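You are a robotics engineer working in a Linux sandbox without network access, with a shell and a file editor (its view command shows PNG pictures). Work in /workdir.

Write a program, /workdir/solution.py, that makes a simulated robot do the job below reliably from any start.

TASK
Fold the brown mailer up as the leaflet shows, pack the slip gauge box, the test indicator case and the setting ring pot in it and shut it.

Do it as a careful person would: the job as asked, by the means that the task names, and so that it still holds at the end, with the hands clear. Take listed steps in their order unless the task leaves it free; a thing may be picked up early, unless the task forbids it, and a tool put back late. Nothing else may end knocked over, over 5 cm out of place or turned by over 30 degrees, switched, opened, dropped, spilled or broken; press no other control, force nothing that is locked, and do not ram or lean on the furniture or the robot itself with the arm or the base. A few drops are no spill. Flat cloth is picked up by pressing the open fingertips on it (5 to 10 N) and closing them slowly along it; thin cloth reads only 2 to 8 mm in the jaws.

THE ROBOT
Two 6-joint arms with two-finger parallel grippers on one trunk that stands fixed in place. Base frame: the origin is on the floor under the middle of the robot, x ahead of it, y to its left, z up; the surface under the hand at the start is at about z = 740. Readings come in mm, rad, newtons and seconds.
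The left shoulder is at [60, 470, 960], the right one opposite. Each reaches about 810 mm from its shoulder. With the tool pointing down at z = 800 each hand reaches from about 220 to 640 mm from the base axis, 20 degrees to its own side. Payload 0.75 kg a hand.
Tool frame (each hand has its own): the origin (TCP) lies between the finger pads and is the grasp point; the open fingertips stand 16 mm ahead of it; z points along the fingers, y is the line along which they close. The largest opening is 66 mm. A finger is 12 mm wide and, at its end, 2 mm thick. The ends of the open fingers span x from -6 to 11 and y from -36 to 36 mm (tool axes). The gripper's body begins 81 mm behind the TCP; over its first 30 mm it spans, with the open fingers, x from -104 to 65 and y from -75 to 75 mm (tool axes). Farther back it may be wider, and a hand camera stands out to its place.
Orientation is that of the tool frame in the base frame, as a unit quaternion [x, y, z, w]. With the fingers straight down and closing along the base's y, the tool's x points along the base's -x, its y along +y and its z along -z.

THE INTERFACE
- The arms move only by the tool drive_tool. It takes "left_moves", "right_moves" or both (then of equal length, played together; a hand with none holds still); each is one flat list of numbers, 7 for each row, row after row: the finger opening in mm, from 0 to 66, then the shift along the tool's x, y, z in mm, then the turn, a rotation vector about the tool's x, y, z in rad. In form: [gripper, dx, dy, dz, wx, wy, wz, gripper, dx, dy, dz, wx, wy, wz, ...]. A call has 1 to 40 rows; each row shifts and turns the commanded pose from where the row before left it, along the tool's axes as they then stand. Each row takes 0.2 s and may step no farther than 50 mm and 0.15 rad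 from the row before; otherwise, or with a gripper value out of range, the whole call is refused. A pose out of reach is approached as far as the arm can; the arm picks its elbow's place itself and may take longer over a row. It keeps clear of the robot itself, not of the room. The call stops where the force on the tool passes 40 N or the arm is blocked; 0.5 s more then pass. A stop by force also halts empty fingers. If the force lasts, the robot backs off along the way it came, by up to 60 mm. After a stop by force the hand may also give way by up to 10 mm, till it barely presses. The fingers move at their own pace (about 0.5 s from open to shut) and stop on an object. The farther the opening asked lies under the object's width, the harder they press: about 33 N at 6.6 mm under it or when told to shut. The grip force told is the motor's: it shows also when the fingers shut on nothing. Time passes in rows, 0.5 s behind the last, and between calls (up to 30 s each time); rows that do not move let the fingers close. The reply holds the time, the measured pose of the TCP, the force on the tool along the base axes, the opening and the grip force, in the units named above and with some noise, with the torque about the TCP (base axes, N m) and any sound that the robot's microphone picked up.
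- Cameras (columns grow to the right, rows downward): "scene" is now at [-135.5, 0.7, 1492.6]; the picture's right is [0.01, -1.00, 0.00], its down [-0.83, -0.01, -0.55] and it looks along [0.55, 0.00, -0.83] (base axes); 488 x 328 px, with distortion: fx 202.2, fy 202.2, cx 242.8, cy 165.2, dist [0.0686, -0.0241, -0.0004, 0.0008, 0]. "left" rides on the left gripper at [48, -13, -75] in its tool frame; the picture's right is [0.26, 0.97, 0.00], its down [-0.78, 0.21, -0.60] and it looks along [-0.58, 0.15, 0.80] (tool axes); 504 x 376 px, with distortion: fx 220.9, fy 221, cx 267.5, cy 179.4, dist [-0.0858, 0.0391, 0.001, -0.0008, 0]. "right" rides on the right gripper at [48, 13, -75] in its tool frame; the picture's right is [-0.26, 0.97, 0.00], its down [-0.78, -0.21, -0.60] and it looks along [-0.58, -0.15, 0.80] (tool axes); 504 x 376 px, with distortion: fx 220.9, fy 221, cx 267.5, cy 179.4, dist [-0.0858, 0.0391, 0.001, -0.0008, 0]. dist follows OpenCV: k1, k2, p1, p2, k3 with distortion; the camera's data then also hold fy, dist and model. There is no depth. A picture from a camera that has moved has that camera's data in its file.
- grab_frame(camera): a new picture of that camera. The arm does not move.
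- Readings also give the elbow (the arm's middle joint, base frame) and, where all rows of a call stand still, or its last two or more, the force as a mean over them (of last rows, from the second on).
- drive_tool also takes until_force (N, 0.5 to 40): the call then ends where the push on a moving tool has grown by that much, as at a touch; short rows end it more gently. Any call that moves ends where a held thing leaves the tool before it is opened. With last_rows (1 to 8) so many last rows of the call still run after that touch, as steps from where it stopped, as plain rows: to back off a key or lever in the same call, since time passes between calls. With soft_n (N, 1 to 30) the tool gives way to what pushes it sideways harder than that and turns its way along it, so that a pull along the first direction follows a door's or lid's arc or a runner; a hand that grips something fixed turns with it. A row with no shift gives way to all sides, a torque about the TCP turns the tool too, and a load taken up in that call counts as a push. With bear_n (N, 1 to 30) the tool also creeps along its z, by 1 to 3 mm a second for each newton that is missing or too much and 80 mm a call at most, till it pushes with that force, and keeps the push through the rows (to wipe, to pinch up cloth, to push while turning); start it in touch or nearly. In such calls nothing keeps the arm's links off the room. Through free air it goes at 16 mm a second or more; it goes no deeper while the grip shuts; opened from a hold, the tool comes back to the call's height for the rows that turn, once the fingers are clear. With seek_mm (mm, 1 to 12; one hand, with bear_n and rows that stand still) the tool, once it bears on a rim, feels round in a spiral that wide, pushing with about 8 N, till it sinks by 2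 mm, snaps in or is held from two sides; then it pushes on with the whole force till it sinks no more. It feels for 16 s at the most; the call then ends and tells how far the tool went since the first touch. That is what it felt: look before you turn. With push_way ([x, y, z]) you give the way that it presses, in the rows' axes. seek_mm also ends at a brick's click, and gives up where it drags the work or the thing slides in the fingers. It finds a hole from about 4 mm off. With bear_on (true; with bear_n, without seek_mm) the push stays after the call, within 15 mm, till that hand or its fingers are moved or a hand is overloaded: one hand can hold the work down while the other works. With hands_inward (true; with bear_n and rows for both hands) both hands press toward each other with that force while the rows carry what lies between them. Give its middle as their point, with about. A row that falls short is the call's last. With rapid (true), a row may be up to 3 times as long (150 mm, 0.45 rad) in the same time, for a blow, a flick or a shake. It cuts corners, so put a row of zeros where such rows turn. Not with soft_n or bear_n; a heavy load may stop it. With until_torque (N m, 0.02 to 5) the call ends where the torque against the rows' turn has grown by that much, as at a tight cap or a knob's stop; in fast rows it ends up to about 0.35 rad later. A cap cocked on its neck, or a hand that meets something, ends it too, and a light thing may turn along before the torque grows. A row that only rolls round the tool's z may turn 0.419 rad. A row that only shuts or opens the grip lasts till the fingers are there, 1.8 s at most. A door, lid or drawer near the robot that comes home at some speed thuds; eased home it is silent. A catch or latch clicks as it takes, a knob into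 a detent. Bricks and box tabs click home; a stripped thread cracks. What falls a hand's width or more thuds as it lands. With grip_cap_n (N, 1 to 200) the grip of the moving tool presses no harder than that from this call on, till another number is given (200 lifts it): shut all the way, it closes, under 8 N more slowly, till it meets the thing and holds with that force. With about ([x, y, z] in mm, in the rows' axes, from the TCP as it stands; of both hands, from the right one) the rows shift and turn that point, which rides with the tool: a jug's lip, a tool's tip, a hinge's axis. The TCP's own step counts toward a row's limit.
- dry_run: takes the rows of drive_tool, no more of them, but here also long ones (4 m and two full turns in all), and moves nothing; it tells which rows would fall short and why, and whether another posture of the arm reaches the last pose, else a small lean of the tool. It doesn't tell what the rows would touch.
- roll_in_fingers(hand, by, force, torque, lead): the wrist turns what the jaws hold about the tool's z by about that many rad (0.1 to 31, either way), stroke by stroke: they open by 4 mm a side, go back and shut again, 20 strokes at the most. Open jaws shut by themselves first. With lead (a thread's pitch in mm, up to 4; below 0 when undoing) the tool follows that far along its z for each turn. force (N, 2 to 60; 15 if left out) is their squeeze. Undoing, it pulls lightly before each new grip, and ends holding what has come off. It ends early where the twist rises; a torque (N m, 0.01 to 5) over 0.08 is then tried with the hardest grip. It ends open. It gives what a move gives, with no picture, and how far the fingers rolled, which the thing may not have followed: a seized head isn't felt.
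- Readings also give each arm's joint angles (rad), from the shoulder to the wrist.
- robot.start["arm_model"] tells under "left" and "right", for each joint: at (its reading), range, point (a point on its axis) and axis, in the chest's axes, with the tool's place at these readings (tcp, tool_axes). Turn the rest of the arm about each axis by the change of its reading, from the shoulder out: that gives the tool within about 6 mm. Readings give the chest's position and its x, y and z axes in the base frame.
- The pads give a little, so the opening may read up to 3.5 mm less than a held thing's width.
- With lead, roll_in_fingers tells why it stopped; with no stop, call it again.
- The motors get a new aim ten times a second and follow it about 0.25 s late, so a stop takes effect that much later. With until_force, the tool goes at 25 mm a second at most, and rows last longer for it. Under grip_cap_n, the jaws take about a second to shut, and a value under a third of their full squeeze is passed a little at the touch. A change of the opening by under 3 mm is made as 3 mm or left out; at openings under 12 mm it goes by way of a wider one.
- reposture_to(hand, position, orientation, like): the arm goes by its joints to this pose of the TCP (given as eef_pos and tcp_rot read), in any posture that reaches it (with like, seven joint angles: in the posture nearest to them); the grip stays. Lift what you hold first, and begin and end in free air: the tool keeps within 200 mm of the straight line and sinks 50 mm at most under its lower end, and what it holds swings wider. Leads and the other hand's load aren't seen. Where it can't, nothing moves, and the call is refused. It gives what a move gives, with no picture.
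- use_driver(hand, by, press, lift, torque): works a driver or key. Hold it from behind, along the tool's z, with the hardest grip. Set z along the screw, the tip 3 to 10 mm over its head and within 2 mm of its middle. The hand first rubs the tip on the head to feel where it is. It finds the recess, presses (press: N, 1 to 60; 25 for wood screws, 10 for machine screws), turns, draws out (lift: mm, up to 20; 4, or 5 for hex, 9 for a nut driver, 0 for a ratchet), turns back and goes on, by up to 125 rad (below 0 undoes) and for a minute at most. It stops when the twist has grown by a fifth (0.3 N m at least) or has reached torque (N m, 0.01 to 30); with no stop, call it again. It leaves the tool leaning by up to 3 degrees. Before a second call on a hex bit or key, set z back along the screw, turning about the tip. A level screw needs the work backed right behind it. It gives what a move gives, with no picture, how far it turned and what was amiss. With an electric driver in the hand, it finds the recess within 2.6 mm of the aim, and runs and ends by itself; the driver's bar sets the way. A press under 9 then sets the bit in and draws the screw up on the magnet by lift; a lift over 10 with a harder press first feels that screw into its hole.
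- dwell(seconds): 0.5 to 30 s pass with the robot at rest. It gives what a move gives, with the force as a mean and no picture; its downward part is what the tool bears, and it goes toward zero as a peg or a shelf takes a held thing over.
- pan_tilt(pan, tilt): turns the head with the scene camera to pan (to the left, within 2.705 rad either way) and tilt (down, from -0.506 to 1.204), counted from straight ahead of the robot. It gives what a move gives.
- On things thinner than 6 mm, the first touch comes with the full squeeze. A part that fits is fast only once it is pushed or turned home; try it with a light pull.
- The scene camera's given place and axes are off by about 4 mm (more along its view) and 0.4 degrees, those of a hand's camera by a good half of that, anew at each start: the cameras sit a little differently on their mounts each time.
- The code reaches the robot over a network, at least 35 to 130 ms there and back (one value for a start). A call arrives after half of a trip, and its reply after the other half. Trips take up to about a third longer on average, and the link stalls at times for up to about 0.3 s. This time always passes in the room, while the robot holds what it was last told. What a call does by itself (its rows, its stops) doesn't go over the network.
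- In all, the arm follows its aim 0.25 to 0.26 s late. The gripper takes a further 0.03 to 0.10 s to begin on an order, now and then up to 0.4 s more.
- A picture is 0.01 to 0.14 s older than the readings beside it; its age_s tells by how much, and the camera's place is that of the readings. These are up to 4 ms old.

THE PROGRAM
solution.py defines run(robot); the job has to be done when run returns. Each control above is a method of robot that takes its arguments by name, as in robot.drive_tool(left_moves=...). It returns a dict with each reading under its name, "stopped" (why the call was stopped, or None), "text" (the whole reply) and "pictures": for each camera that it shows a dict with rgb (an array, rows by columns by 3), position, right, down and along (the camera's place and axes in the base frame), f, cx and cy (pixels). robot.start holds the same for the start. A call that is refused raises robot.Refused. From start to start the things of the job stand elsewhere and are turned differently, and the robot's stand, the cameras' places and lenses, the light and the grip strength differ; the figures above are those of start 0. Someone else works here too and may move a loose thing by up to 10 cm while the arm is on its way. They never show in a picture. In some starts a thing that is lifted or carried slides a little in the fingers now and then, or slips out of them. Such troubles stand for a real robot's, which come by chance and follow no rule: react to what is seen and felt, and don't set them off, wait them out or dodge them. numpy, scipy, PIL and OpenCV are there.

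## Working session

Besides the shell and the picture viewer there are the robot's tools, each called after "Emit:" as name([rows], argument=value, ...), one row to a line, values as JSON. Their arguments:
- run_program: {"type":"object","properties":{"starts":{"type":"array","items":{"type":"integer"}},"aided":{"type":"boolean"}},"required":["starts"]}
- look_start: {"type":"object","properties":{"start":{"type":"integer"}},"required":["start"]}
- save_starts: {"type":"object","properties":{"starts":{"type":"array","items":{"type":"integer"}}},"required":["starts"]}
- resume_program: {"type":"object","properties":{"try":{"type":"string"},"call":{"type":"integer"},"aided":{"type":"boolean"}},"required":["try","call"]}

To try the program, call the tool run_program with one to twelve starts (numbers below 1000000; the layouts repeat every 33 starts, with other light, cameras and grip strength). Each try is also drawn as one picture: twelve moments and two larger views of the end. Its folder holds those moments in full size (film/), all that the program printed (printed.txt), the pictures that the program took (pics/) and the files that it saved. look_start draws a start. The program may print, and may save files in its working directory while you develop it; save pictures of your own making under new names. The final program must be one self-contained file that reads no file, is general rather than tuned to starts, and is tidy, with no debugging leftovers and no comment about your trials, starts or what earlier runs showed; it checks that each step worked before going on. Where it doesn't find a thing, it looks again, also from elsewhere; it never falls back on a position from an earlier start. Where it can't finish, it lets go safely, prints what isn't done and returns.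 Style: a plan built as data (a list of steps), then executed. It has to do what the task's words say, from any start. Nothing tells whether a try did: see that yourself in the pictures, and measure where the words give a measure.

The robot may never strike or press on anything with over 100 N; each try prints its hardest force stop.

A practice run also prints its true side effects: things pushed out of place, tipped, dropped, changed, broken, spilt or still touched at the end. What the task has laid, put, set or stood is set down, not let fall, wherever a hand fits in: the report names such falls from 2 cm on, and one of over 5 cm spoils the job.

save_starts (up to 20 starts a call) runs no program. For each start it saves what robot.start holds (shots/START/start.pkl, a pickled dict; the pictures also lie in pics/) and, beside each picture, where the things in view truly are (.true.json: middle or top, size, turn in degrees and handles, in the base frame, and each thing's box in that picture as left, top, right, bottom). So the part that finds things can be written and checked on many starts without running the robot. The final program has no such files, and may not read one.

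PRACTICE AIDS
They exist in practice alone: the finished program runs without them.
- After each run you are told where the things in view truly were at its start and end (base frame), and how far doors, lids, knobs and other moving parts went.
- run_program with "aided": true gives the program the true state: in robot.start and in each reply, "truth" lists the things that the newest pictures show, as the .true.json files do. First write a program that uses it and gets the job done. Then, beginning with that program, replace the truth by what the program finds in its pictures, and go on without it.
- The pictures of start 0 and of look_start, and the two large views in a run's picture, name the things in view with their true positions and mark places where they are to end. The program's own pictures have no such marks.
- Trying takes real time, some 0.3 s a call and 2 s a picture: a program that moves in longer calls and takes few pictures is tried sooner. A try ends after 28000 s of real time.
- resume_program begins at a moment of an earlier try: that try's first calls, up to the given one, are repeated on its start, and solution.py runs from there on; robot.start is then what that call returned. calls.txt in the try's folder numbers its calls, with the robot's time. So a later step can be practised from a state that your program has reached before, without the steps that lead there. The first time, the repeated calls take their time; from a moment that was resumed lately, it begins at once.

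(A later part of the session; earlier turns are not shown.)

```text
truly, parts that move: brown mailer left inner wall turns from 90 (shut) to 0 (open) degrees: 0 at the start, 0 to 109.6 on the way, 98.9 at the end; brown mailer left wall top turns from 90 (shut) to 0 (open) degrees: 0 at the start, -0.3 to 99 on the way, 80.2 at the end; brown mailer left front ear turns from 90 (shut) to 0 (open) degrees: -0 at the start, -0 to 160.4 on the way, 89.5 at the end; brown mailer left outer wall turns from 90 (shut) to 0 (open) degrees: -0 at the start, -0.1 to 90.5 on the way, 89.6 at the end; brown mailer front wall turns from 90 (shut) to 0 (open) degrees: 0 at the start, 0 to 90.4 on the way, 89.4 at the end; brown mailer right outer wall turns from 90 (shut) to 0 (open) degrees: -0 at the start, -0.2 to 90.5 on the way, 89.5 at the end; brown mailer right front ear turns from 90 (shut) to 0 (open) degrees: -0 at the start, -0 to 150.8 on the way, 89.5 at the end; brown mailer back wall turns from 90 (shut) to 0 (open) degrees: -0 at the start, -0 to 161.5 on the way, 90.9 at the end
The mailer is folded, packed and shut.

start 136: the program ran to its end; ended at 1016 s after 591 calls; force stops 0; side effects: none; picture: runs/090_start136/film.png
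truly, at the start (base frame, mm): brown mailer middle [387.0, -242.0, 741.0], turned -88.0 degrees; slip gauge box middle [567.0, 33.0, 754.0], turned -89.0 degrees; brown mailer inside top [391.0, -242.0, 743.0], turned -88.0 degrees; test indicator case middle [487.0, 37.0, 754.0], turned -98.0 degrees; setting ring pot middle [410.0, 42.0, 754.0], turned -93.0 degrees; brown mailer right outer wall middle [392.0, -367.0, 741.0], turned to -0.0 degrees (shut 90.0, open 0.0); brown mailer left inner wall middle [381.0, -58.0, 741.0], turned to 0.0 degrees (shut 90.0, open 0.0); brown mailer right wall top middle [393.0, -397.0, 741.0], turned to 0.0 degrees (shut 90.0, open 0.0); brown mailer right back ear middle [473.0, -359.0, 741.0], turned to 0.0 degrees (shut 90.0, open 0.0); brown mailer right front ear middle [310.0, -365.0, 741.0], turned to -0.0 degrees (shut 90.0, open 0.0); brown mailer right inner wall middle [394.0, -426.0, 741.0], turned to 0.0 degrees (shut 90.0, open 0.0); brown mailer left wall top middle [382.0, -88.0, 741.0], turned to 0.0 degrees (shut 90.0, open 0.0); brown mailer left front ear middle [301.0, -126.0, 741.0], turned to -0.0 degrees (shut 90.0, open 0.0); brown mailer back wall middle [470.0, -239.0, 741.0], turned to -0.0 degrees (shut 90.0, open 0.0); brown mailer front wall middle [304.0, -245.0, 741.0], turned to 0.0 degrees (shut 90.0, open 0.0); brown mailer left outer wall middle [383.0, -117.0, 741.0], turned to -0.0 degrees (shut 90.0, open 0.0)
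truly, at the end (base frame, mm): brown mailer left wall top middle [382.0, -87.0, 795.0], turned to 80.1 degrees (shut 90.0, open 0.0); brown mailer right wall top middle [386.0, -278.0, 795.0], turned to 79.8 degrees (shut 90.0, open 0.0); brown mailer left lid wing middle [382.0, -95.0, 773.0], turned to 88.8 degrees (shut 90.0, open 0.0); brown mailer left outer wall middle [382.0, -84.0, 768.0], turned to 89.6 degrees (shut 90.0, open 0.0); brown mailer left inner wall middle [382.0, -91.0, 770.0], turned to 99.0 degrees (shut 90.0, open 0.0); brown mailer right lid wing middle [386.0, -270.0, 773.0], turned to 88.8 degrees (shut 90.0, open 0.0); brown mailer right inner wall middle [386.0, -274.0, 770.0], turned to 99.3 degrees (shut 90.0, open 0.0); brown mailer right outer wall middle [386.0, -281.0, 768.0], turned to 89.6 degrees (shut 90.0, open 0.0); brown mailer lid middle [384.0, -182.0, 792.0], turned to 91.5 degrees (shut 90.0, open 0.0); brown mailer front wall middle [327.0, -184.0, 768.0], turned to 89.4 degrees (shut 90.0, open 0.0); brown mailer tuck flap middle [330.0, -184.0, 767.0], turned to 88.0 degrees (shut 90.0, open 0.0); brown mailer back wall middle [440.0, -181.0, 768.0], turned to 90.9 degrees (shut 90.0, open 0.0); outgoing tray middle [495.0, 36.0, 747.0], turned -92.0 degrees; red banana plug middle [552.0, 195.0, 746.0], turned -90.0 degrees; red banana plug middle [552.0, 235.0, 746.0], turned -90.0 degrees; black banana plug middle [552.0, -575.0, 746.0], turned -90.0 degrees
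truly, parts that move: brown mailer right outer wall turns from 90 (shut) to 0 (open) degrees: -0 at the start, -0.2 to 90.5 on the way, 89.6 at the end; brown mailer left inner wall turns from 90 (shut) to 0 (open) degrees: 0 at the start, 0 to 110.6 on the way, 99 at the end; brown mailer right wall top turns from 90 (shut) to 0 (open) degrees: 0 at the start, -0.7 to 98.9 on the way, 79.8 at the end; brown mailer right back ear turns from 90 (shut) to 0 (open) degrees: 0 at the start, -40.3 to 150.3 on the way, 89.5 at the end; brown mailer right front ear turns from 90 (shut) to 0 (open) degrees: -0 at the start, -0 to 153.5 on the way, 89.5 at the end; brown mailer right inner wall turns from 90 (shut) to 0 (open) degrees: 0 at the start, 0 to 110.5 on the way, 99.3 at the end; brown mailer left wall top turns from 90 (shut) to 0 (open) degrees: 0 at the start, -0.3 to 99.1 on the way, 80.1 at the end; brown mailer left front ear turns from 90 (shut) to 0 (open) degrees: -0 at the start, -0 to 156.5 on the way, 89.5 at the end
The mailer is folded, packed and shut.

start 137: the program ran to its end; ended at 1022 s after 594 calls; force stops 0; side effects: none; picture: runs/090_start137/film.png
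truly, at the start (base frame, mm): brown mailer middle [403.0, -304.0, 741.0], turned -82.0 degrees; slip gauge box middle [395.0, 57.0, 754.0], turned 97.0 degrees; brown mailer inside top [407.0, -303.0, 743.0], turned -82.0 degrees; test indicator case middle [475.0, 61.0, 754.0], turned 88.0 degrees; setting ring pot middle [553.0, 65.0, 754.0], turned 93.0 degrees; brown mailer back wall middle [485.0, -293.0, 741.0], turned to -0.0 degrees (shut 90.0, open 0.0); brown mailer right back ear middle [500.0, -411.0, 741.0], turned to 0.0 degrees (shut 90.0, open 0.0); brown mailer right outer wall middle [420.0, -428.0, 741.0], turned to -0.0 degrees (shut 90.0, open 0.0); brown mailer right wall top middle [424.0, -457.0, 741.0], turned to 0.0 degrees (shut 90.0, open 0.0); brown mailer lid middle [566.0, -281.0, 741.0], turned to -0.0 degrees (shut 90.0, open 0.0); brown mailer right lid wing middle [582.0, -387.0, 741.0], turned to 0.0 degrees (shut 90.0, open 0.0); brown mailer right inner wall middle [428.0, -486.0, 741.0], turned to 0.0 degrees (shut 90.0, open 0.0); brown mailer front wall middle [321.0, -315.0, 741.0], turned to 0.0 degrees (shut 90.0, open 0.0); brown mailer right front ear middle [338.0, -434.0, 741.0], turned to -0.0 degrees (shut 90.0, open 0.0); outgoing tray middle [475.0, 61.0, 747.0], turned 93.0 degrees; brown mailer left back ear middle [468.0, -174.0, 741.0], turned to 0.0 degrees (shut 90.0, open 0.0)
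truly, at the end (base frame, mm): brown mailer left wall top middle [386.0, -56.0, 795.0], turned to 79.7 degrees (shut 90.0, open 0.0); brown mailer right wall top middle [386.0, -247.0, 795.0], turned to 80.5 degrees (shut 90.0, open 0.0); brown mailer left lid wing middle [386.0, -64.0, 773.0], turned to 88.8 degrees (shut 90.0, open 0.0); brown mailer left inner wall middle [386.0, -60.0, 770.0], turned to 99.4 degrees (shut 90.0, open 0.0); brown mailer left outer wall middle [386.0, -53.0, 768.0], turned to 89.6 degrees (shut 90.0, open 0.0); brown mailer right lid wing middle [386.0, -239.0, 773.0], turned to 88.8 degrees (shut 90.0, open 0.0); brown mailer right inner wall middle [386.0, -243.0, 770.0], turned to 98.7 degrees (shut 90.0, open 0.0); brown mailer right outer wall middle [386.0, -250.0, 768.0], turned to 89.5 degrees (shut 90.0, open 0.0); brown mailer lid middle [387.0, -151.0, 792.0], turned to 91.5 degrees (shut 90.0, open 0.0); brown mailer front wall middle [329.0, -151.0, 768.0], turned to 89.4 degrees (shut 90.0, open 0.0); brown mailer tuck flap middle [332.0, -151.0, 767.0], turned to 88.0 degrees (shut 90.0, open 0.0); brown mailer back wall middle [442.0, -151.0, 768.0], turned to 90.9 degrees (shut 90.0, open 0.0); outgoing tray middle [468.0, 63.0, 747.0], turned 91.0 degrees; red banana plug middle [552.0, 195.0, 746.0], turned -90.0 degrees; red banana plug middle [552.0, 235.0, 746.0], turned -90.0 degrees; yellow banana plug middle [552.0, 280.0, 746.0], turned -90.0 degrees
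truly, parts that move: brown mailer back wall turns from 90 (shut) to 0 (open) degrees: -0 at the start, -0 to 160.6 on the way, 90.9 at the end; brown mailer right back ear turns from 90 (shut) to 0 (open) degrees: 0 at the start, -40 to 157.6 on the way, 89.5 at the end; brown mailer right outer wall turns from 90 (shut) to 0 (open) degrees: -0 at the start, -0 to 90.5 on the way, 89.5 at the end; brown mailer right wall top turns from 90 (shut) to 0 (open) degrees: 0 at the start, 0 to 98.5 on the way, 80.5 at the end; brown mailer lid turns from 90 (shut) to 0 (open) degrees: -0 at the start, -0 to 91.5 on the way, 91.5 at the end; brown mailer right lid wing turns from 90 (shut) to 0 (open) degrees: 0 at the start, -1.1 to 119.2 on the way, 88.8 at the end; brown mailer right inner wall turns from 90 (shut) to 0 (open) degrees: 0 at the start, 0 to 109.7 on the way, 98.7 at the end; brown mailer front wall turns from 90 (shut) to 0 (open) degrees: 0 at the start, 0 to 91.4 on the way, 89.4 at the end
The mailer is folded, packed and shut.

start 138: the program ran to its end; ended at 1097 s after 621 calls; force stops 0; side effects: none; picture: runs/090_start138/film.png
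truly, at the start (base frame, mm): brown mailer middle [312.0, -312.0, 741.0], turned -107.0 degrees; slip gauge box middle [437.0, 12.0, 754.0], turned -91.0 degrees; brown mailer inside top [316.0, -313.0, 743.0], turned -107.0 degrees; test indicator case middle [358.0, 19.0, 754.0], turned -100.0 degrees; setting ring pot middle [280.0, 26.0, 754.0], turned -95.0 degrees; outgoing tray middle [358.0, 19.0, 747.0], turned -95.0 degrees; brown mailer left inner wall middle [365.0, -135.0, 741.0], turned to 0.0 degrees (shut 90.0, open 0.0); brown mailer left front ear middle [268.0, -174.0, 741.0], turned to -0.0 degrees (shut 90.0, open 0.0); brown mailer left wall top middle [356.0, -164.0, 741.0], turned to 0.0 degrees (shut 90.0, open 0.0); brown mailer left outer wall middle [348.0, -192.0, 741.0], turned to -0.0 degrees (shut 90.0, open 0.0); brown mailer back wall middle [392.0, -336.0, 741.0], turned to -0.0 degrees (shut 90.0, open 0.0); brown mailer right outer wall middle [276.0, -432.0, 741.0], turned to -0.0 degrees (shut 90.0, open 0.0); brown mailer right back ear middle [356.0, -450.0, 741.0], turned to 0.0 degrees (shut 90.0, open 0.0); brown mailer right wall top middle [267.0, -460.0, 741.0], turned to 0.0 degrees (shut 90.0, open 0.0); brown mailer front wall middle [233.0, -288.0, 741.0], turned to 0.0 degrees (shut 90.0, open 0.0); brown mailer left back ear middle [425.0, -221.0, 741.0], turned to 0.0 degrees (shut 90.0, open 0.0)
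truly, at the end (base frame, mm): brown mailer left wall top middle [387.0, -108.0, 795.0], turned to 80.0 degrees (shut 90.0, open 0.0); brown mailer right wall top middle [388.0, -298.0, 795.0], turned to 80.0 degrees (shut 90.0, open 0.0); brown mailer left lid wing middle [387.0, -116.0, 773.0], turned to 88.8 degrees (shut 90.0, open 0.0); brown mailer left outer wall middle [387.0, -104.0, 768.0], turned to 89.6 degrees (shut 90.0, open 0.0); brown mailer left inner wall middle [387.0, -111.0, 770.0], turned to 99.1 degrees (shut 90.0, open 0.0); brown mailer right lid wing middle [388.0, -290.0, 773.0], turned to 88.8 degrees (shut 90.0, open 0.0); brown mailer right inner wall middle [388.0, -294.0, 770.0], turned to 99.1 degrees (shut 90.0, open 0.0); brown mailer right outer wall middle [388.0, -301.0, 768.0], turned to 89.6 degrees (shut 90.0, open 0.0); brown mailer lid middle [388.0, -203.0, 792.0], turned to 91.5 degrees (shut 90.0, open 0.0); brown mailer front wall middle [331.0, -203.0, 768.0], turned to 89.4 degrees (shut 90.0, open 0.0); brown mailer tuck flap middle [334.0, -203.0, 767.0], turned to 88.0 degrees (shut 90.0, open 0.0); outgoing tray middle [359.0, 22.0, 747.0], turned -96.0 degrees; brown mailer back wall middle [444.0, -202.0, 768.0], turned to 90.9 degrees (shut 90.0, open 0.0); red banana plug middle [443.0, 159.0, 746.0], turned -93.0 degrees; red banana plug middle [452.0, 185.0, 746.0], turned -90.0 degrees; yellow banana plug middle [452.0, 230.0, 746.0], turned -90.0 degrees
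truly, parts that move: brown mailer left inner wall turns from 90 (shut) to 0 (open) degrees: 0 at the start, 0 to 110.7 on the way, 99.1 at the end; brown mailer left front ear turns from 90 (shut) to 0 (open) degrees: -0 at the start, -0 to 158.8 on the way, 89.5 at the end; brown mailer left wall top turns from 90 (shut) to 0 (open) degrees: 0 at the start, -0.3 to 99.1 on the way, 80 at the end; brown mailer left outer wall turns from 90 (shut) to 0 (open) degrees: -0 at the start, -0 to 90.5 on the way, 89.6 at the end; brown mailer back wall turns from 90 (shut) to 0 (open) degrees: -0 at the start, -0 to 160.8 on the way, 90.9 at the end; brown mailer right outer wall turns from 90 (shut) to 0 (open) degrees: -0 at the start, -0 to 90.5 on the way, 89.6 at the end; brown mailer right back ear turns from 90 (shut) to 0 (open) degrees: 0 at the start, -41 to 152.9 on the way, 89.5 at the end; brown mailer right wall top turns from 90 (shut) to 0 (open) degrees: 0 at the start, 0 to 98.7 on the way, 80 at the end
The mailer is folded, packed and shut.

start 139: the program ran to its end; ended at 1025 s after 599 calls; force stops 1, the hardest at 40 N; side effects: none; picture: runs/090_start139/film.png
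truly, at the start (base frame, mm): brown mailer middle [361.0, -150.0, 741.0], turned -81.0 degrees; slip gauge box middle [567.0, 130.0, 754.0], turned -91.0 degrees; brown mailer inside top [365.0, -149.0, 743.0], turned -81.0 degrees; test indicator case middle [487.0, 136.0, 754.0], turned -100.0 degrees; setting ring pot middle [410.0, 143.0, 754.0], turned -95.0 degrees; brown mailer left inner wall middle [333.0, 32.0, 741.0], turned to 0.0 degrees (shut 90.0, open 0.0); brown mailer left wall top middle [338.0, 3.0, 741.0], turned to 0.0 degrees (shut 90.0, open 0.0); outgoing tray middle [487.0, 136.0, 747.0], turned -95.0 degrees; brown mailer left outer wall middle [342.0, -26.0, 741.0], turned to -0.0 degrees (shut 90.0, open 0.0); brown mailer left front ear middle [262.0, -44.0, 741.0], turned to -0.0 degrees (shut 90.0, open 0.0); brown mailer front wall middle [279.0, -162.0, 741.0], turned to 0.0 degrees (shut 90.0, open 0.0); brown mailer left back ear middle [424.0, -19.0, 741.0], turned to 0.0 degrees (shut 90.0, open 0.0); brown mailer back wall middle [443.0, -137.0, 741.0], turned to -0.0 degrees (shut 90.0, open 0.0); brown mailer left lid wing middle [509.0, -20.0, 741.0], turned to 0.0 degrees (shut 90.0, open 0.0); red banana plug middle [552.0, 245.0, 746.0], turned -90.0 degrees; brown mailer right front ear middle [298.0, -280.0, 741.0], turned to -0.0 degrees (shut 90.0, open 0.0)
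truly, at the end (base frame, mm): brown mailer left wall top middle [396.0, 9.0, 795.0], turned to 79.8 degrees (shut 90.0, open 0.0); brown mailer right wall top middle [397.0, -181.0, 795.0], turned to 79.4 degrees (shut 90.0, open 0.0); brown mailer left lid wing middle [397.0, 2.0, 773.0], turned to 88.8 degrees (shut 90.0, open 0.0); brown mailer left outer wall middle [396.0, 13.0, 768.0], turned to 89.6 degrees (shut 90.0, open 0.0); brown mailer left inner wall middle [396.0, 6.0, 770.0], turned to 99.3 degrees (shut 90.0, open 0.0); brown mailer right lid wing middle [397.0, -173.0, 773.0], turned to 88.8 degrees (shut 90.0, open 0.0); brown mailer right inner wall middle [397.0, -177.0, 770.0], turned to 99.7 degrees (shut 90.0, open 0.0); brown mailer right outer wall middle [397.0, -184.0, 768.0], turned to 89.6 degrees (shut 90.0, open 0.0); brown mailer lid middle [397.0, -86.0, 792.0], turned to 91.5 degrees (shut 90.0, open 0.0); brown mailer front wall middle [340.0, -86.0, 768.0], turned to 89.4 degrees (shut 90.0, open 0.0); brown mailer tuck flap middle [343.0, -86.0, 767.0], turned to 88.0 degrees (shut 90.0, open 0.0); brown mailer back wall middle [453.0, -86.0, 768.0], turned to 90.9 degrees (shut 90.0, open 0.0); outgoing tray middle [492.0, 139.0, 747.0], turned -97.0 degrees; red banana plug middle [552.0, 245.0, 746.0], turned -90.0 degrees; red banana plug middle [552.0, 285.0, 746.0], turned -90.0 degrees; yellow banana plug middle [552.0, 330.0, 746.0], turned -90.0 degrees
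truly, parts that move: brown mailer left inner wall turns from 90 (shut) to 0 (open) degrees: 0 at the start, 0 to 109.9 on the way, 99.3 at the end; brown mailer left wall top turns from 90 (shut) to 0 (open) degrees: 0 at the start, -0.3 to 99.1 on the way, 79.8 at the end; brown mailer left outer wall turns from 90 (shut) to 0 (open) degrees: -0 at the start, -0 to 90.5 on the way, 89.6 at the end; brown mailer left front ear turns from 90 (shut) to 0 (open) degrees: -0 at the start, -0 to 157.8 on the way, 89.5 at the end; brown mailer front wall turns from 90 (shut) to 0 (open) degrees: 0 at the start, 0 to 91.1 on the way, 89.4 at the end; brown mailer left back ear turns from 90 (shut) to 0 (open) degrees: 0 at the start, -73.8 to 150.5 on the way, 89.5 at the end; brown mailer back wall turns from 90 (shut) to 0 (open) degrees: -0 at the start, -0 to 160.9 on the way, 90.9 at the end; brown mailer left lid wing turns from 90 (shut) to 0 (open) degrees: 0 at the start, -0.4 to 117.3 on the way, 88.8 at the end
break the front and back creases: stopped in row 13 (right hand): the force on the tool passed its limit at 40 N (the readings are from after the stop)
The mailer is folded, packed and shut.

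start 140: the program ran to its end; ended at 1114 s after 645 calls; force stops 0; side effects: none; picture: runs/090_start140/film.png
truly, at the start (base frame, mm): brown mailer middle [432.0, -245.0, 741.0], turned -132.0 degrees; slip gauge box middle [372.0, 100.0, 754.0], turned 177.0 degrees; brown mailer inside top [435.0, -247.0, 743.0], turned -132.0 degrees; test indicator case middle [382.0, 180.0, 754.0], turned 168.0 degrees; setting ring pot middle [392.0, 257.0, 754.0], turned 173.0 degrees; brown mailer front wall middle [370.0, -189.0, 741.0], turned to 0.0 degrees (shut 90.0, open 0.0); brown mailer left front ear middle [451.0, -101.0, 741.0], turned to -0.0 degrees (shut 90.0, open 0.0); brown mailer left outer wall middle [515.0, -152.0, 741.0], turned to -0.0 degrees (shut 90.0, open 0.0); brown mailer right front ear middle [291.0, -279.0, 741.0], turned to -0.0 degrees (shut 90.0, open 0.0); brown mailer left wall top middle [535.0, -129.0, 741.0], turned to 0.0 degrees (shut 90.0, open 0.0); brown mailer back wall middle [494.0, -300.0, 741.0], turned to -0.0 degrees (shut 90.0, open 0.0); brown mailer right outer wall middle [349.0, -338.0, 741.0], turned to -0.0 degrees (shut 90.0, open 0.0); brown mailer left inner wall middle [555.0, -107.0, 741.0], turned to 0.0 degrees (shut 90.0, open 0.0); brown mailer left back ear middle [573.0, -210.0, 741.0], turned to 0.0 degrees (shut 90.0, open 0.0); brown mailer right wall top middle [329.0, -360.0, 741.0], turned to 0.0 degrees (shut 90.0, open 0.0); outgoing tray middle [382.0, 180.0, 747.0], turned 173.0 degrees
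truly, at the end (base frame, mm): brown mailer left wall top middle [384.0, -6.0, 795.0], turned to 80.4 degrees (shut 90.0, open 0.0); brown mailer right wall top middle [387.0, -196.0, 795.0], turned to 80.2 degrees (shut 90.0, open 0.0); brown mailer left lid wing middle [384.0, -14.0, 773.0], turned to 88.8 degrees (shut 90.0, open 0.0); brown mailer left outer wall middle [384.0, -3.0, 768.0], turned to 89.6 degrees (shut 90.0, open 0.0); brown mailer left inner wall middle [384.0, -10.0, 770.0], turned to 98.8 degrees (shut 90.0, open 0.0); brown mailer right lid wing middle [387.0, -188.0, 773.0], turned to 88.8 degrees (shut 90.0, open 0.0); brown mailer right inner wall middle [387.0, -192.0, 770.0], turned to 98.9 degrees (shut 90.0, open 0.0); brown mailer right outer wall middle [387.0, -200.0, 768.0], turned to 89.5 degrees (shut 90.0, open 0.0); brown mailer lid middle [386.0, -101.0, 792.0], turned to 91.5 degrees (shut 90.0, open 0.0); brown mailer front wall middle [329.0, -102.0, 768.0], turned to 89.4 degrees (shut 90.0, open 0.0); brown mailer tuck flap middle [332.0, -102.0, 767.0], turned to 88.0 degrees (shut 90.0, open 0.0); brown mailer back wall middle [442.0, -100.0, 768.0], turned to 90.9 degrees (shut 90.0, open 0.0); outgoing tray middle [381.0, 186.0, 747.0], turned 172.0 degrees; red banana plug middle [552.0, 245.0, 746.0], turned -90.0 degrees; red banana plug middle [552.0, 285.0, 746.0], turned -90.0 degrees; yellow banana plug middle [552.0, 330.0, 746.0], turned -90.0 degrees
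truly, parts that move: brown mailer front wall turns from 90 (shut) to 0 (open) degrees: 0 at the start, 0 to 90.6 on the way, 89.4 at the end; brown mailer left front ear turns from 90 (shut) to 0 (open) degrees: -0 at the start, -0 to 159.3 on the way, 89.5 at the end; brown mailer left outer wall turns from 90 (shut) to 0 (open) degrees: -0 at the start, -0 to 90.5 on the way, 89.6 at the end; brown mailer right front ear turns from 90 (shut) to 0 (open) degrees: -0 at the start, -0 to 154.4 on the way, 89.5 at the end; brown mailer left wall top turns from 90 (shut) to 0 (open) degrees: 0 at the start, -0.3 to 98.3 on the way, 80.4 at the end; brown mailer back wall turns from 90 (shut) to 0 (open) degrees: -0 at the start, -0 to 161.1 on the way, 90.9 at the end; brown mailer right outer wall turns from 90 (shut) to 0 (open) degrees: -0 at the start, -0 to 90.5 on the way, 89.5 at the end; brown mailer left inner wall turns from 90 (shut) to 0 (open) degrees: 0 at the start, 0 to 109.5 on the way, 98.8 at the end
pack the test indicator case: stopped in row 5 (left hand): the held thing left the tool
pack the setting ring pot: stopped in row 14 (left hand): the held thing left the tool
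The mailer is folded, packed and shut.

start 141: the program ran to its end; ended at 996 s after 559 calls; force stops 0; side effects: none; picture: runs/090_start141/film.png
truly, at the start (base frame, mm): brown mailer middle [352.0, -125.0, 741.0], turned -106.0 degrees; slip gauge box middle [553.0, 211.0, 754.0], turned -91.0 degrees; brown mailer inside top [356.0, -126.0, 743.0], turned -106.0 degrees; test indicator case middle [474.0, 218.0, 754.0], turned -100.0 degrees; setting ring pot middle [396.0, 224.0, 754.0], turned -95.0 degrees; brown mailer front wall middle [272.0, -103.0, 741.0], turned to 0.0 degrees (shut 90.0, open 0.0); brown mailer back wall middle [432.0, -148.0, 741.0], turned to -0.0 degrees (shut 90.0, open 0.0); brown mailer left outer wall middle [386.0, -5.0, 741.0], turned to -0.0 degrees (shut 90.0, open 0.0); brown mailer left front ear middle [306.0, 12.0, 741.0], turned to -0.0 degrees (shut 90.0, open 0.0); brown mailer left wall top middle [394.0, 24.0, 741.0], turned to 0.0 degrees (shut 90.0, open 0.0); brown mailer right outer wall middle [318.0, -245.0, 741.0], turned to -0.0 degrees (shut 90.0, open 0.0); brown mailer left back ear middle [463.0, -33.0, 741.0], turned to 0.0 degrees (shut 90.0, open 0.0); brown mailer right front ear middle [240.0, -218.0, 741.0], turned to -0.0 degrees (shut 90.0, open 0.0); brown mailer left inner wall middle [403.0, 52.0, 741.0], turned to 0.0 degrees (shut 90.0, open 0.0); brown mailer right back ear middle [398.0, -263.0, 741.0], turned to 0.0 degrees (shut 90.0, open 0.0); brown mailer right wall top middle [309.0, -274.0, 741.0], turned to 0.0 degrees (shut 90.0, open 0.0)
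truly, at the end (base frame, mm): brown mailer right wall top middle [381.0, -107.0, 795.0], turned to 80.2 degrees (shut 90.0, open 0.0); brown mailer left wall top middle [390.0, 83.0, 795.0], turned to 80.8 degrees (shut 90.0, open 0.0); brown mailer right lid wing middle [382.0, -99.0, 773.0], turned to 88.8 degrees (shut 90.0, open 0.0); brown mailer left lid wing middle [390.0, 75.0, 773.0], turned to 88.8 degrees (shut 90.0, open 0.0); brown mailer right outer wall middle [381.0, -110.0, 768.0], turned to 89.6 degrees (shut 90.0, open 0.0); brown mailer right inner wall middle [381.0, -103.0, 770.0], turned to 98.9 degrees (shut 90.0, open 0.0); brown mailer left outer wall middle [390.0, 87.0, 768.0], turned to 89.5 degrees (shut 90.0, open 0.0); brown mailer left inner wall middle [390.0, 79.0, 770.0], turned to 98.3 degrees (shut 90.0, open 0.0); brown mailer lid middle [386.0, -12.0, 792.0], turned to 91.5 degrees (shut 90.0, open 0.0); brown mailer front wall middle [329.0, -9.0, 768.0], turned to 89.4 degrees (shut 90.0, open 0.0); brown mailer tuck flap middle [332.0, -9.0, 767.0], turned to 88.0 degrees (shut 90.0, open 0.0); brown mailer back wall middle [442.0, -14.0, 768.0], turned to 90.9 degrees (shut 90.0, open 0.0); outgoing tray middle [475.0, 221.0, 747.0], turned -96.0 degrees; red banana plug middle [552.0, 345.0, 746.0], turned -90.0 degrees; red banana plug middle [552.0, 385.0, 746.0], turned -90.0 degrees; black banana plug middle [552.0, -425.0, 746.0], turned -90.0 degrees
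truly, parts that move: brown mailer front wall turns from 90 (shut) to 0 (open) degrees: 0 at the start, 0 to 91 on the way, 89.4 at the end; brown mailer back wall turns from 90 (shut) to 0 (open) degrees: -0 at the start, -0 to 161.1 on the way, 90.9 at the end; brown mailer left outer wall turns from 90 (shut) to 0 (open) degrees: -0 at the start, -0 to 90.5 on the way, 89.5 at the end; brown mailer left front ear turns from 90 (shut) to 0 (open) degrees: -0 at the start, -0 to 156.1 on the way, 89.5 at the end; brown mailer left wall top turns from 90 (shut) to 0 (open) degrees: 0 at the start, -0.3 to 99.1 on the way, 80.8 at the end; brown mailer right outer wall turns from 90 (shut) to 0 (open) degrees: -0 at the start, -0 to 90.5 on the way, 89.6 at the end; brown mailer left back ear turns from 90 (shut) to 0 (open) degrees: 0 at the start, -74.6 to 148 on the way, 89.5 at the end; brown mailer right front ear turns from 90 (shut) to 0 (open) degrees: -0 at the start, -0 to 154.7 on the way, 89.5 at the end
The mailer is folded, packed and shut.

start 142: the program ran to its end; ended at 1016 s after 577 calls; force stops 0; side effects: none; picture: runs/090_start142/film.png
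truly, at the start (base frame, mm): brown mailer middle [396.0, -139.0, 741.0], turned -88.0 degrees; slip gauge box middle [403.0, 172.0, 754.0], turned 96.0 degrees; brown mailer inside top [400.0, -139.0, 743.0], turned -88.0 degrees; test indicator case middle [483.0, 175.0, 754.0], turned 87.0 degrees; setting ring pot middle [561.0, 178.0, 754.0], turned 92.0 degrees; brown mailer front wall middle [313.0, -141.0, 741.0], turned to 0.0 degrees (shut 90.0, open 0.0); brown mailer left inner wall middle [391.0, 45.0, 741.0], turned to 0.0 degrees (shut 90.0, open 0.0); brown mailer left wall top middle [392.0, 16.0, 741.0], turned to 0.0 degrees (shut 90.0, open 0.0); brown mailer right front ear middle [318.0, -261.0, 741.0], turned to -0.0 degrees (shut 90.0, open 0.0); brown mailer left front ear middle [311.0, -22.0, 741.0], turned to -0.0 degrees (shut 90.0, open 0.0); outgoing tray middle [483.0, 175.0, 747.0], turned 92.0 degrees; brown mailer right outer wall middle [399.0, -264.0, 741.0], turned to -0.0 degrees (shut 90.0, open 0.0); brown mailer left outer wall middle [393.0, -14.0, 741.0], turned to -0.0 degrees (shut 90.0, open 0.0); brown mailer back wall middle [479.0, -137.0, 741.0], turned to -0.0 degrees (shut 90.0, open 0.0); brown mailer right wall top middle [400.0, -294.0, 741.0], turned to 0.0 degrees (shut 90.0, open 0.0); brown mailer right back ear middle [481.0, -256.0, 741.0], turned to 0.0 degrees (shut 90.0, open 0.0)
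truly, at the end (base frame, mm): brown mailer left wall top middle [387.0, 50.0, 795.0], turned to 81.0 degrees (shut 90.0, open 0.0); brown mailer right wall top middle [386.0, -141.0, 795.0], turned to 80.1 degrees (shut 90.0, open 0.0); brown mailer left lid wing middle [387.0, 42.0, 773.0], turned to 88.8 degrees (shut 90.0, open 0.0); brown mailer left outer wall middle [387.0, 53.0, 768.0], turned to 89.5 degrees (shut 90.0, open 0.0); brown mailer left inner wall middle [387.0, 46.0, 770.0], turned to 98.1 degrees (shut 90.0, open 0.0); brown mailer right lid wing middle [386.0, -133.0, 773.0], turned to 88.8 degrees (shut 90.0, open 0.0); brown mailer right inner wall middle [386.0, -137.0, 770.0], turned to 99.0 degrees (shut 90.0, open 0.0); brown mailer right outer wall middle [386.0, -144.0, 768.0], turned to 89.6 degrees (shut 90.0, open 0.0); brown mailer lid middle [387.0, -45.0, 792.0], turned to 91.3 degrees (shut 90.0, open 0.0); brown mailer front wall middle [330.0, -45.0, 768.0], turned to 89.3 degrees (shut 90.0, open 0.0); brown mailer tuck flap middle [333.0, -45.0, 767.0], turned to 88.2 degrees (shut 90.0, open 0.0); brown mailer back wall middle [443.0, -46.0, 768.0], turned to 91.1 degrees (shut 90.0, open 0.0); outgoing tray middle [484.0, 170.0, 747.0], turned 91.0 degrees; red banana plug middle [602.0, 295.0, 746.0], turned -90.0 degrees; red banana plug middle [602.0, 335.0, 746.0], turned -90.0 degrees; yellow banana plug middle [602.0, 380.0, 746.0], turned -90.0 degrees
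truly, parts that move: brown mailer front wall turns from 90 (shut) to 0 (open) degrees: 0 at the start, 0 to 90.7 on the way, 89.3 at the end; brown mailer left inner wall turns from 90 (shut) to 0 (open) degrees: 0 at the start, 0 to 108.6 on the way, 98.1 at the end; brown mailer left wall top turns from 90 (shut) to 0 (open) degrees: 0 at the start, -0.3 to 99.1 on the way, 81 at the end; brown mailer right front ear turns from 90 (shut) to 0 (open) degrees: -0 at the start, -0 to 151.8 on the way, 89.5 at the end; brown mailer left front ear turns from 90 (shut) to 0 (open) degrees: -0 at the start, -0 to 157 on the way, 89.5 at the end; brown mailer right outer wall turns from 90 (shut) to 0 (open) degrees: -0 at the start, -0.1 to 90.5 on the way, 89.6 at the end; brown mailer left outer wall turns from 90 (shut) to 0 (open) degrees: -0 at the start, -0.1 to 90.5 on the way, 89.5 at the end; brown mailer back wall turns from 90 (shut) to 0 (open) degrees: -0 at the start, -0 to 161.4 on the way, 91.1 at the end
The mailer is folded, packed and shut.

start 143: the program ran to its end; ended at 1052 s after 573 calls; force stops 0; side effects: none; picture: runs/090_start143/film.png
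truly, at the start (base frame, mm): brown mailer middle [460.0, -291.0, 741.0], turned -176.0 degrees; slip gauge box middle [500.0, 44.0, 754.0], turned -84.0 degrees; brown mailer inside top [460.0, -295.0, 743.0], turned -176.0 degrees; test indicator case middle [420.0, 42.0, 754.0], turned -93.0 degrees; setting ring pot middle [342.0, 40.0, 754.0], turned -88.0 degrees; brown mailer right outer wall middle [335.0, -299.0, 741.0], turned to -0.0 degrees (shut 90.0, open 0.0); brown mailer back wall middle [465.0, -374.0, 741.0], turned to -0.0 degrees (shut 90.0, open 0.0); brown mailer right back ear middle [345.0, -380.0, 741.0], turned to 0.0 degrees (shut 90.0, open 0.0); brown mailer right wall top middle [305.0, -301.0, 741.0], turned to 0.0 degrees (shut 90.0, open 0.0); brown mailer front wall middle [454.0, -209.0, 741.0], turned to 0.0 degrees (shut 90.0, open 0.0); brown mailer right front ear middle [335.0, -217.0, 741.0], turned to -0.0 degrees (shut 90.0, open 0.0); brown mailer right inner wall middle [276.0, -303.0, 741.0], turned to 0.0 degrees (shut 90.0, open 0.0); brown mailer lid middle [470.0, -456.0, 741.0], turned to -0.0 degrees (shut 90.0, open 0.0); brown mailer right lid wing middle [364.0, -463.0, 741.0], turned to 0.0 degrees (shut 90.0, open 0.0); brown mailer left outer wall middle [584.0, -284.0, 741.0], turned to -0.0 degrees (shut 90.0, open 0.0); brown mailer left back ear middle [584.0, -366.0, 741.0], turned to 0.0 degrees (shut 90.0, open 0.0)
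truly, at the end (base frame, mm): brown mailer left wall top middle [381.0, -73.0, 795.0], turned to 80.2 degrees (shut 90.0, open 0.0); brown mailer right wall top middle [384.0, -263.0, 795.0], turned to 79.7 degrees (shut 90.0, open 0.0); brown mailer left lid wing middle [381.0, -81.0, 773.0], turned to 88.8 degrees (shut 90.0, open 0.0); brown mailer right lid wing middle [384.0, -256.0, 773.0], turned to 88.8 degrees (shut 90.0, open 0.0); brown mailer left outer wall middle [381.0, -70.0, 768.0], turned to 89.6 degrees (shut 90.0, open 0.0); brown mailer left inner wall middle [381.0, -77.0, 770.0], turned to 98.9 degrees (shut 90.0, open 0.0); brown mailer right inner wall middle [384.0, -260.0, 770.0], turned to 99.4 degrees (shut 90.0, open 0.0); brown mailer right outer wall middle [384.0, -267.0, 768.0], turned to 89.6 degrees (shut 90.0, open 0.0); brown mailer lid middle [383.0, -168.0, 792.0], turned to 91.5 degrees (shut 90.0, open 0.0); brown mailer front wall middle [326.0, -169.0, 768.0], turned to 89.4 degrees (shut 90.0, open 0.0); brown mailer tuck flap middle [329.0, -169.0, 767.0], turned to 88.0 degrees (shut 90.0, open 0.0); outgoing tray middle [417.0, 48.0, 747.0], turned -89.0 degrees; brown mailer back wall middle [439.0, -167.0, 768.0], turned to 90.9 degrees (shut 90.0, open 0.0); red banana plug middle [552.0, 145.0, 746.0], turned -90.0 degrees; red banana plug middle [552.0, 185.0, 746.0], turned -90.0 degrees; yellow banana plug middle [552.0, 230.0, 746.0], turned -90.0 degrees
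truly, parts that move: brown mailer right outer wall turns from 90 (shut) to 0 (open) degrees: -0 at the start, -0 to 90.5 on the way, 89.6 at the end; brown mailer back wall turns from 90 (shut) to 0 (open) degrees: -0 at the start, -0 to 161.5 on the way, 90.9 at the end; brown mailer right back ear turns from 90 (shut) to 0 (open) degrees: 0 at the start, -42.7 to 151.1 on the way, 89.5 at the end; brown mailer right wall top turns from 90 (shut) to 0 (open) degrees: 0 at the start, 0 to 98.1 on the way, 79.7 at the end; brown mailer front wall turns from 90 (shut) to 0 (open) degrees: 0 at the start, 0 to 91.2 on the way, 89.4 at the end; brown mailer right front ear turns from 90 (shut) to 0 (open) degrees: -0 at the start, -0 to 154.2 on the way, 89.5 at the end; brown mailer right inner wall turns from 90 (shut) to 0 (open) degrees: 0 at the start, 0 to 109.1 on the way, 99.4 at the end; brown mailer lid turns from 90 (shut) to 0 (open) degrees: -0 at the start, -0.1 to 91.5 on the way, 91.5 at the end
The mailer is folded, packed and shut.

start 144: the program ran to its end; ended at 1078 s after 595 calls; force stops 1, the hardest at 80 N; side effects: none; picture: runs/090_start144/film.png
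truly, at the start (base frame, mm): brown mailer middle [368.0, -233.0, 741.0], turned -105.0 degrees; slip gauge box middle [490.0, 138.0, 754.0], turned -82.0 degrees; brown mailer inside top [372.0, -234.0, 743.0], turned -105.0 degrees; test indicator case middle [410.0, 133.0, 754.0], turned -91.0 degrees; setting ring pot middle [332.0, 128.0, 754.0], turned -86.0 degrees; outgoing tray middle [410.0, 133.0, 747.0], turned -86.0 degrees; brown mailer front wall middle [288.0, -212.0, 741.0], turned to 0.0 degrees (shut 90.0, open 0.0); brown mailer back wall middle [448.0, -255.0, 741.0], turned to -0.0 degrees (shut 90.0, open 0.0); brown mailer left outer wall middle [401.0, -113.0, 741.0], turned to -0.0 degrees (shut 90.0, open 0.0); brown mailer left front ear middle [321.0, -97.0, 741.0], turned to -0.0 degrees (shut 90.0, open 0.0); brown mailer left wall top middle [409.0, -84.0, 741.0], turned to 0.0 degrees (shut 90.0, open 0.0); brown mailer left back ear middle [478.0, -139.0, 741.0], turned to 0.0 degrees (shut 90.0, open 0.0); brown mailer left inner wall middle [416.0, -56.0, 741.0], turned to 0.0 degrees (shut 90.0, open 0.0); brown mailer right outer wall middle [335.0, -354.0, 741.0], turned to -0.0 degrees (shut 90.0, open 0.0); brown mailer right front ear middle [258.0, -327.0, 741.0], turned to -0.0 degrees (shut 90.0, open 0.0); brown mailer right back ear middle [415.0, -370.0, 741.0], turned to 0.0 degrees (shut 90.0, open 0.0)
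truly, at the end (base frame, mm): brown mailer left wall top middle [393.0, 9.0, 795.0], turned to 80.1 degrees (shut 90.0, open 0.0); brown mailer right wall top middle [393.0, -182.0, 795.0], turned to 79.9 degrees (shut 90.0, open 0.0); brown mailer left lid wing middle [393.0, 1.0, 773.0], turned to 88.8 degrees (shut 90.0, open 0.0); brown mailer left outer wall middle [393.0, 12.0, 768.0], turned to 89.6 degrees (shut 90.0, open 0.0); brown mailer left inner wall middle [393.0, 5.0, 770.0], turned to 99.0 degrees (shut 90.0, open 0.0); brown mailer right lid wing middle [393.0, -174.0, 773.0], turned to 88.8 degrees (shut 90.0, open 0.0); brown mailer right inner wall middle [393.0, -178.0, 770.0], turned to 99.2 degrees (shut 90.0, open 0.0); brown mailer right outer wall middle [393.0, -185.0, 768.0], turned to 89.6 degrees (shut 90.0, open 0.0); brown mailer lid middle [393.0, -87.0, 792.0], turned to 91.5 degrees (shut 90.0, open 0.0); outgoing tray middle [409.0, 135.0, 747.0], turned -87.0 degrees; brown mailer front wall middle [336.0, -87.0, 768.0], turned to 89.4 degrees (shut 90.0, open 0.0); brown mailer tuck flap middle [339.0, -87.0, 767.0], turned to 88.0 degrees (shut 90.0, open 0.0); brown mailer back wall middle [449.0, -87.0, 768.0], turned to 90.9 degrees (shut 90.0, open 0.0); red banana plug middle [502.0, 245.0, 746.0], turned -90.0 degrees; red banana plug middle [502.0, 285.0, 746.0], turned -90.0 degrees; yellow banana plug middle [502.0, 330.0, 746.0], turned -90.0 degrees
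truly, parts that move: brown mailer front wall turns from 90 (shut) to 0 (open) degrees: 0 at the start, 0 to 91.2 on the way, 89.4 at the end; brown mailer back wall turns from 90 (shut) to 0 (open) degrees: -0 at the start, -0 to 160.6 on the way, 90.9 at the end; brown mailer left outer wall turns from 90 (shut) to 0 (open) degrees: -0 at the start, -0.1 to 90.5 on the way, 89.6 at the end; brown mailer left front ear turns from 90 (shut) to 0 (open) degrees: -0 at the start, -0 to 159.1 on the way, 89.5 at the end; brown mailer left wall top turns from 90 (shut) to 0 (open) degrees: 0 at the start, -0.3 to 99.3 on the way, 80.1 at the end; brown mailer left back ear turns from 90 (shut) to 0 (open) degrees: 0 at the start, -73 to 149.8 on the way, 89.5 at the end; brown mailer left inner wall turns from 90 (shut) to 0 (open) degrees: 0 at the start, 0 to 109.9 on the way, 99 at the end; brown mailer right outer wall turns from 90 (shut) to 0 (open) degrees: -0 at the start, -0 to 90.5 on the way, 89.6 at the end
slide the blank between the hands: stopped in row 20 (right hand): the force on the tool passed its limit at 80 N (the readings are from after the stop)
The mailer is folded, packed and shut.
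```

```bash
cd /workdir && cp solution.py /tmp/final_090.py && md5sum solution.py && ls runs/090_start144 && grep -n -i -B6 -A4 "force on the tool" runs/090_start144/calls.txt | cut -c1-260; echo; grep -n -i -B4 -A3 "force on the tool" runs/090_start139/calls.txt | cut -c1-260; cat src/d_dev.py
```

```text
be6fca4d550ffcfceffba0d71cf02832  solution.py
calls.txt
film
film.png
pics
printed.txt
solution.py



import pickle, time, traceback, base64, zlib
np.set_printoptions(precision=1, suppress=True, linewidth=200)
TRUE = {'front': 'front wall', 'back': 'back wall', 'lid': 'lid', 'tuck': 'tuck flap'}
for _s in ('left', 'right'):
    TRUE.update({f'{_s} {a}': f'{_s} {b}' for a, b in (('front ear', 'front ear'), ('back ear', 'back ear'), ('wing', 'lid wing'), ('outer', 'outer wall'), ('top', 'wall top'), ('inner', 'inner wall'))})
SHORT = {k: ''.join(w[0] for w in k.split()) if ' ' in k else k[0].upper() for k in TRUE}


class Dev:
    def __init__(s):
        s.n = 0; s.log = []; s.pics = []; s.truth = {}; s.fresh = []; s.t0 = time.time(); s.snaps = []; s.stamp = {}; s.lines = []; s.looks = []; s.bias = np.zeros(3); s.index = 0; s.items = []

    def note(s, r):
        if r.get('truth'):
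            s.fresh = [t['name'].replace('brown mailer ', '') for t in r['truth']]
            for n, t in zip(s.fresh, r['truth']): s.truth[n] = t; s.stamp[n] = s.n

    def say(s, *a, loud=False):
        s.lines.append((loud, f'{s.n} ' + ' '.join(map(str, a))))

    def called(s, rig, name, k, r):
        s.n += 1; s.note(r); s.rig = rig
        s.log.append((s.n, name, k, {a: b for a, b in r.items() if a != 'pictures'}, time.time() - s.t0, time.process_time()))
        if name == 'grab_frame' and 'pictures' in r:
            s.pics.append(dict(r['pictures'][k['camera']], cam=k['camera'], n=s.n, tag=s.tag, truth=dict(s.truth), fresh=list(s.fresh), stamp=dict(s.stamp)))
    tag = ''; round = 0

    def place(s):
        t = s.truth.get('brown mailer'); return on_bench(*t['centre'][:2], t['yaw']) if t else s.rig.frame

    def angles(s, fresh=False):
        return {k: s.truth[n]['now'] for k, n in TRUE.items() if n in s.truth and (not fresh or n in s.fresh)}

    def st(s, tag, arm, tip=TIP):
        B = arm.rig.frame; P = inverse(B) @ on_bench(*place_of(s.place()) + s.bias); snd = [l for l in arm.rig.reply['text'].split('\n') if 'heard' in l]
        F = B[:3, :3].T @ vec(*arm.rig.reply[arm.name + '_wrist_force']); f = lambda v: ','.join('%.0f' % x for x in v)
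        s.say(f" {tag} {arm.name[0]} {f(apply(arm.at, tip))} e{f(apply(arm.at, tip) - apply(arm.goal, tip))} F{f(F)} g{arm.width} box{f(place_of(P))} t{s.truth.get('brown mailer', {}).get('tilt')}", s.brief(s.angles(True)), *snd)

    def brief(s, A): return ' '.join(f'{SHORT[k]}={v:.0f}' for k, v in A.items() if abs(v) > 1.5)

    def state(s, job):
        d = {k: v for k, v in vars(job).items() if k not in ('rig', 'left', 'right', 'arms', 'sightings', 'clutter', 'support')}
        return pickle.dumps(dict(job=d, frame=job.rig.frame, bias=s.bias, index=s.index, n=s.n, truth=s.truth,
            maps=[None if m is None else zlib.compress(np.packbits(m <= 0).tobytes()) for m in (job.clutter, job.support)],
            arms=[{k: v for k, v in vars(a).items() if k != 'rig'} for a in job.arms]))

    def restore(s, job, blob):
        d = pickle.loads(blob); vars(job).update(d['job']); job.rig.frame = d['frame']; s.bias = d['bias']; s.index = d['index']; s.n = d['n']; s.truth = dict(d['truth'], **s.truth)
        for a, v in zip(job.arms, d['arms']): vars(a).update(v)
        job.clutter, job.support = (distance_map(np.unpackbits(np.frombuffer(zlib.decompress(m), np.uint8))[:MAP.shape[0] * MAP.shape[1]].reshape(MAP.shape[:2]) > 0) for m in d['maps'])
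        job.rig.obstacles = [job.mailer_distance, job.leaflet_distance]

    def begin(s, job, step, attempt):
        s.tag = step.title[:22]; s.say('==', step.title, attempt or '', 't=%.0f' % job.rig.reply['time_s'], loud=True); s.snaps.append((s.n, step.title, s.state(job)))

    def skip(s, job, index):
        if index == 0:
            s.note(job.rig.robot.start); s.rig = job.rig
            s.stop = STOP
            if RESUME:
                blob, count, n = RESUME[min(RESUME, key=lambda t: abs(t - job.rig.reply['time_s']))]
                s.restore(job, zlib.decompress(base64.b64decode(blob))); s.n = n; s.stop = s.index + count
        if index < s.index or index >= s.stop: return True
        s.index = index

    def trouble(s, job):
        for a in job.arms: s.st('trouble', a)
        job.view(); job.view(job.left); job.view(job.right)

    def record(s, job, views, creases, kind):
        s.looks.append(dict(kind=kind, n=s.n, tag=s.tag, pics=list(range(len(s.pics) - len(views), len(s.pics))), cameras=[v.camera for v in views], slack=[v.slack for v in views],
            known=[zlib.compress(np.packbits(v.known > 0).tobytes()) for v in views], place=job.place, angles=dict(job.angles), creases=list(creases), creased=set(job.creased), notes=set(job.notes),
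            true=(place_of(s.place()) + s.bias, s.angles()), truth=dict(s.truth), stamp=dict(s.stamp)))

    def before(s, job, views, creases, kind):
        if s.round != len(job.rounds) and not RESUME: s.bias = job.place - place_of(s.place()); s.round = len(job.rounds)
        s.record(job, views, creases, kind)
        if kind == 'look' and CHEAT: job.place = place_of(s.place()) + s.bias; job.angles.update(s.angles())

    def after(s, job, fit):
        T = s.angles(); e = fit.place - place_of(s.place()) - s.bias; e[2] = wrap(e[2])
        s.say('look', fit.place, 'err', e, np.round(fit.shares, 2) * 100, s.brief(T), '| err', ' '.join(f'{SHORT[k]}={fit.angles[k] - v:.0f}' for k, v in T.items() if abs(fit.angles[k] - v) > 3), loud=True)

    def item(s, job, item, view, guess, distance, found):
        s.items.append((len(s.pics) - 1, item.name, view.camera, guess, distance, s.bias)); t = s.truth.get(item.name)
        if t: e = found[0] - vec(*t['centre'][:2], t['yaw']); e[2] = wrap(e[2], 180) * bool(item.roll)
        s.say('found', item.name[:4], found[0], '%.2f' % found[1], t and e, t and t.get('tilt'))

    def glance(s, job, views, fit):
        s.record(job, views, [], 'glance'); s.say('glance', fit.place - job.place, np.round(fit.shares, 2) * 100, fit.count, 'true', place_of(s.place()) + s.bias - job.place)

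    def save(s):
        pickle.dump(dict(log=s.log, pics=s.pics, snaps=s.snaps, lines=s.lines, looks=s.looks, items=s.items), open('log.pkl', 'wb'))


DEV = Dev(); RESUME = None; STOP = 99; CHEAT = False
_print = print


def print(*a):
    DEV.say('!!', *a, loud=True)


_run = run


def run(robot):
    try: _run(robot)
    except Exception: DEV.say(traceback.format_exc(), loud=True)
    finally:
        DEV.say('real %.0f s, cpu %.0f s, pics %d' % (time.time() - DEV.t0, time.process_time(), len(DEV.pics)), loud=True); DEV.save()
```

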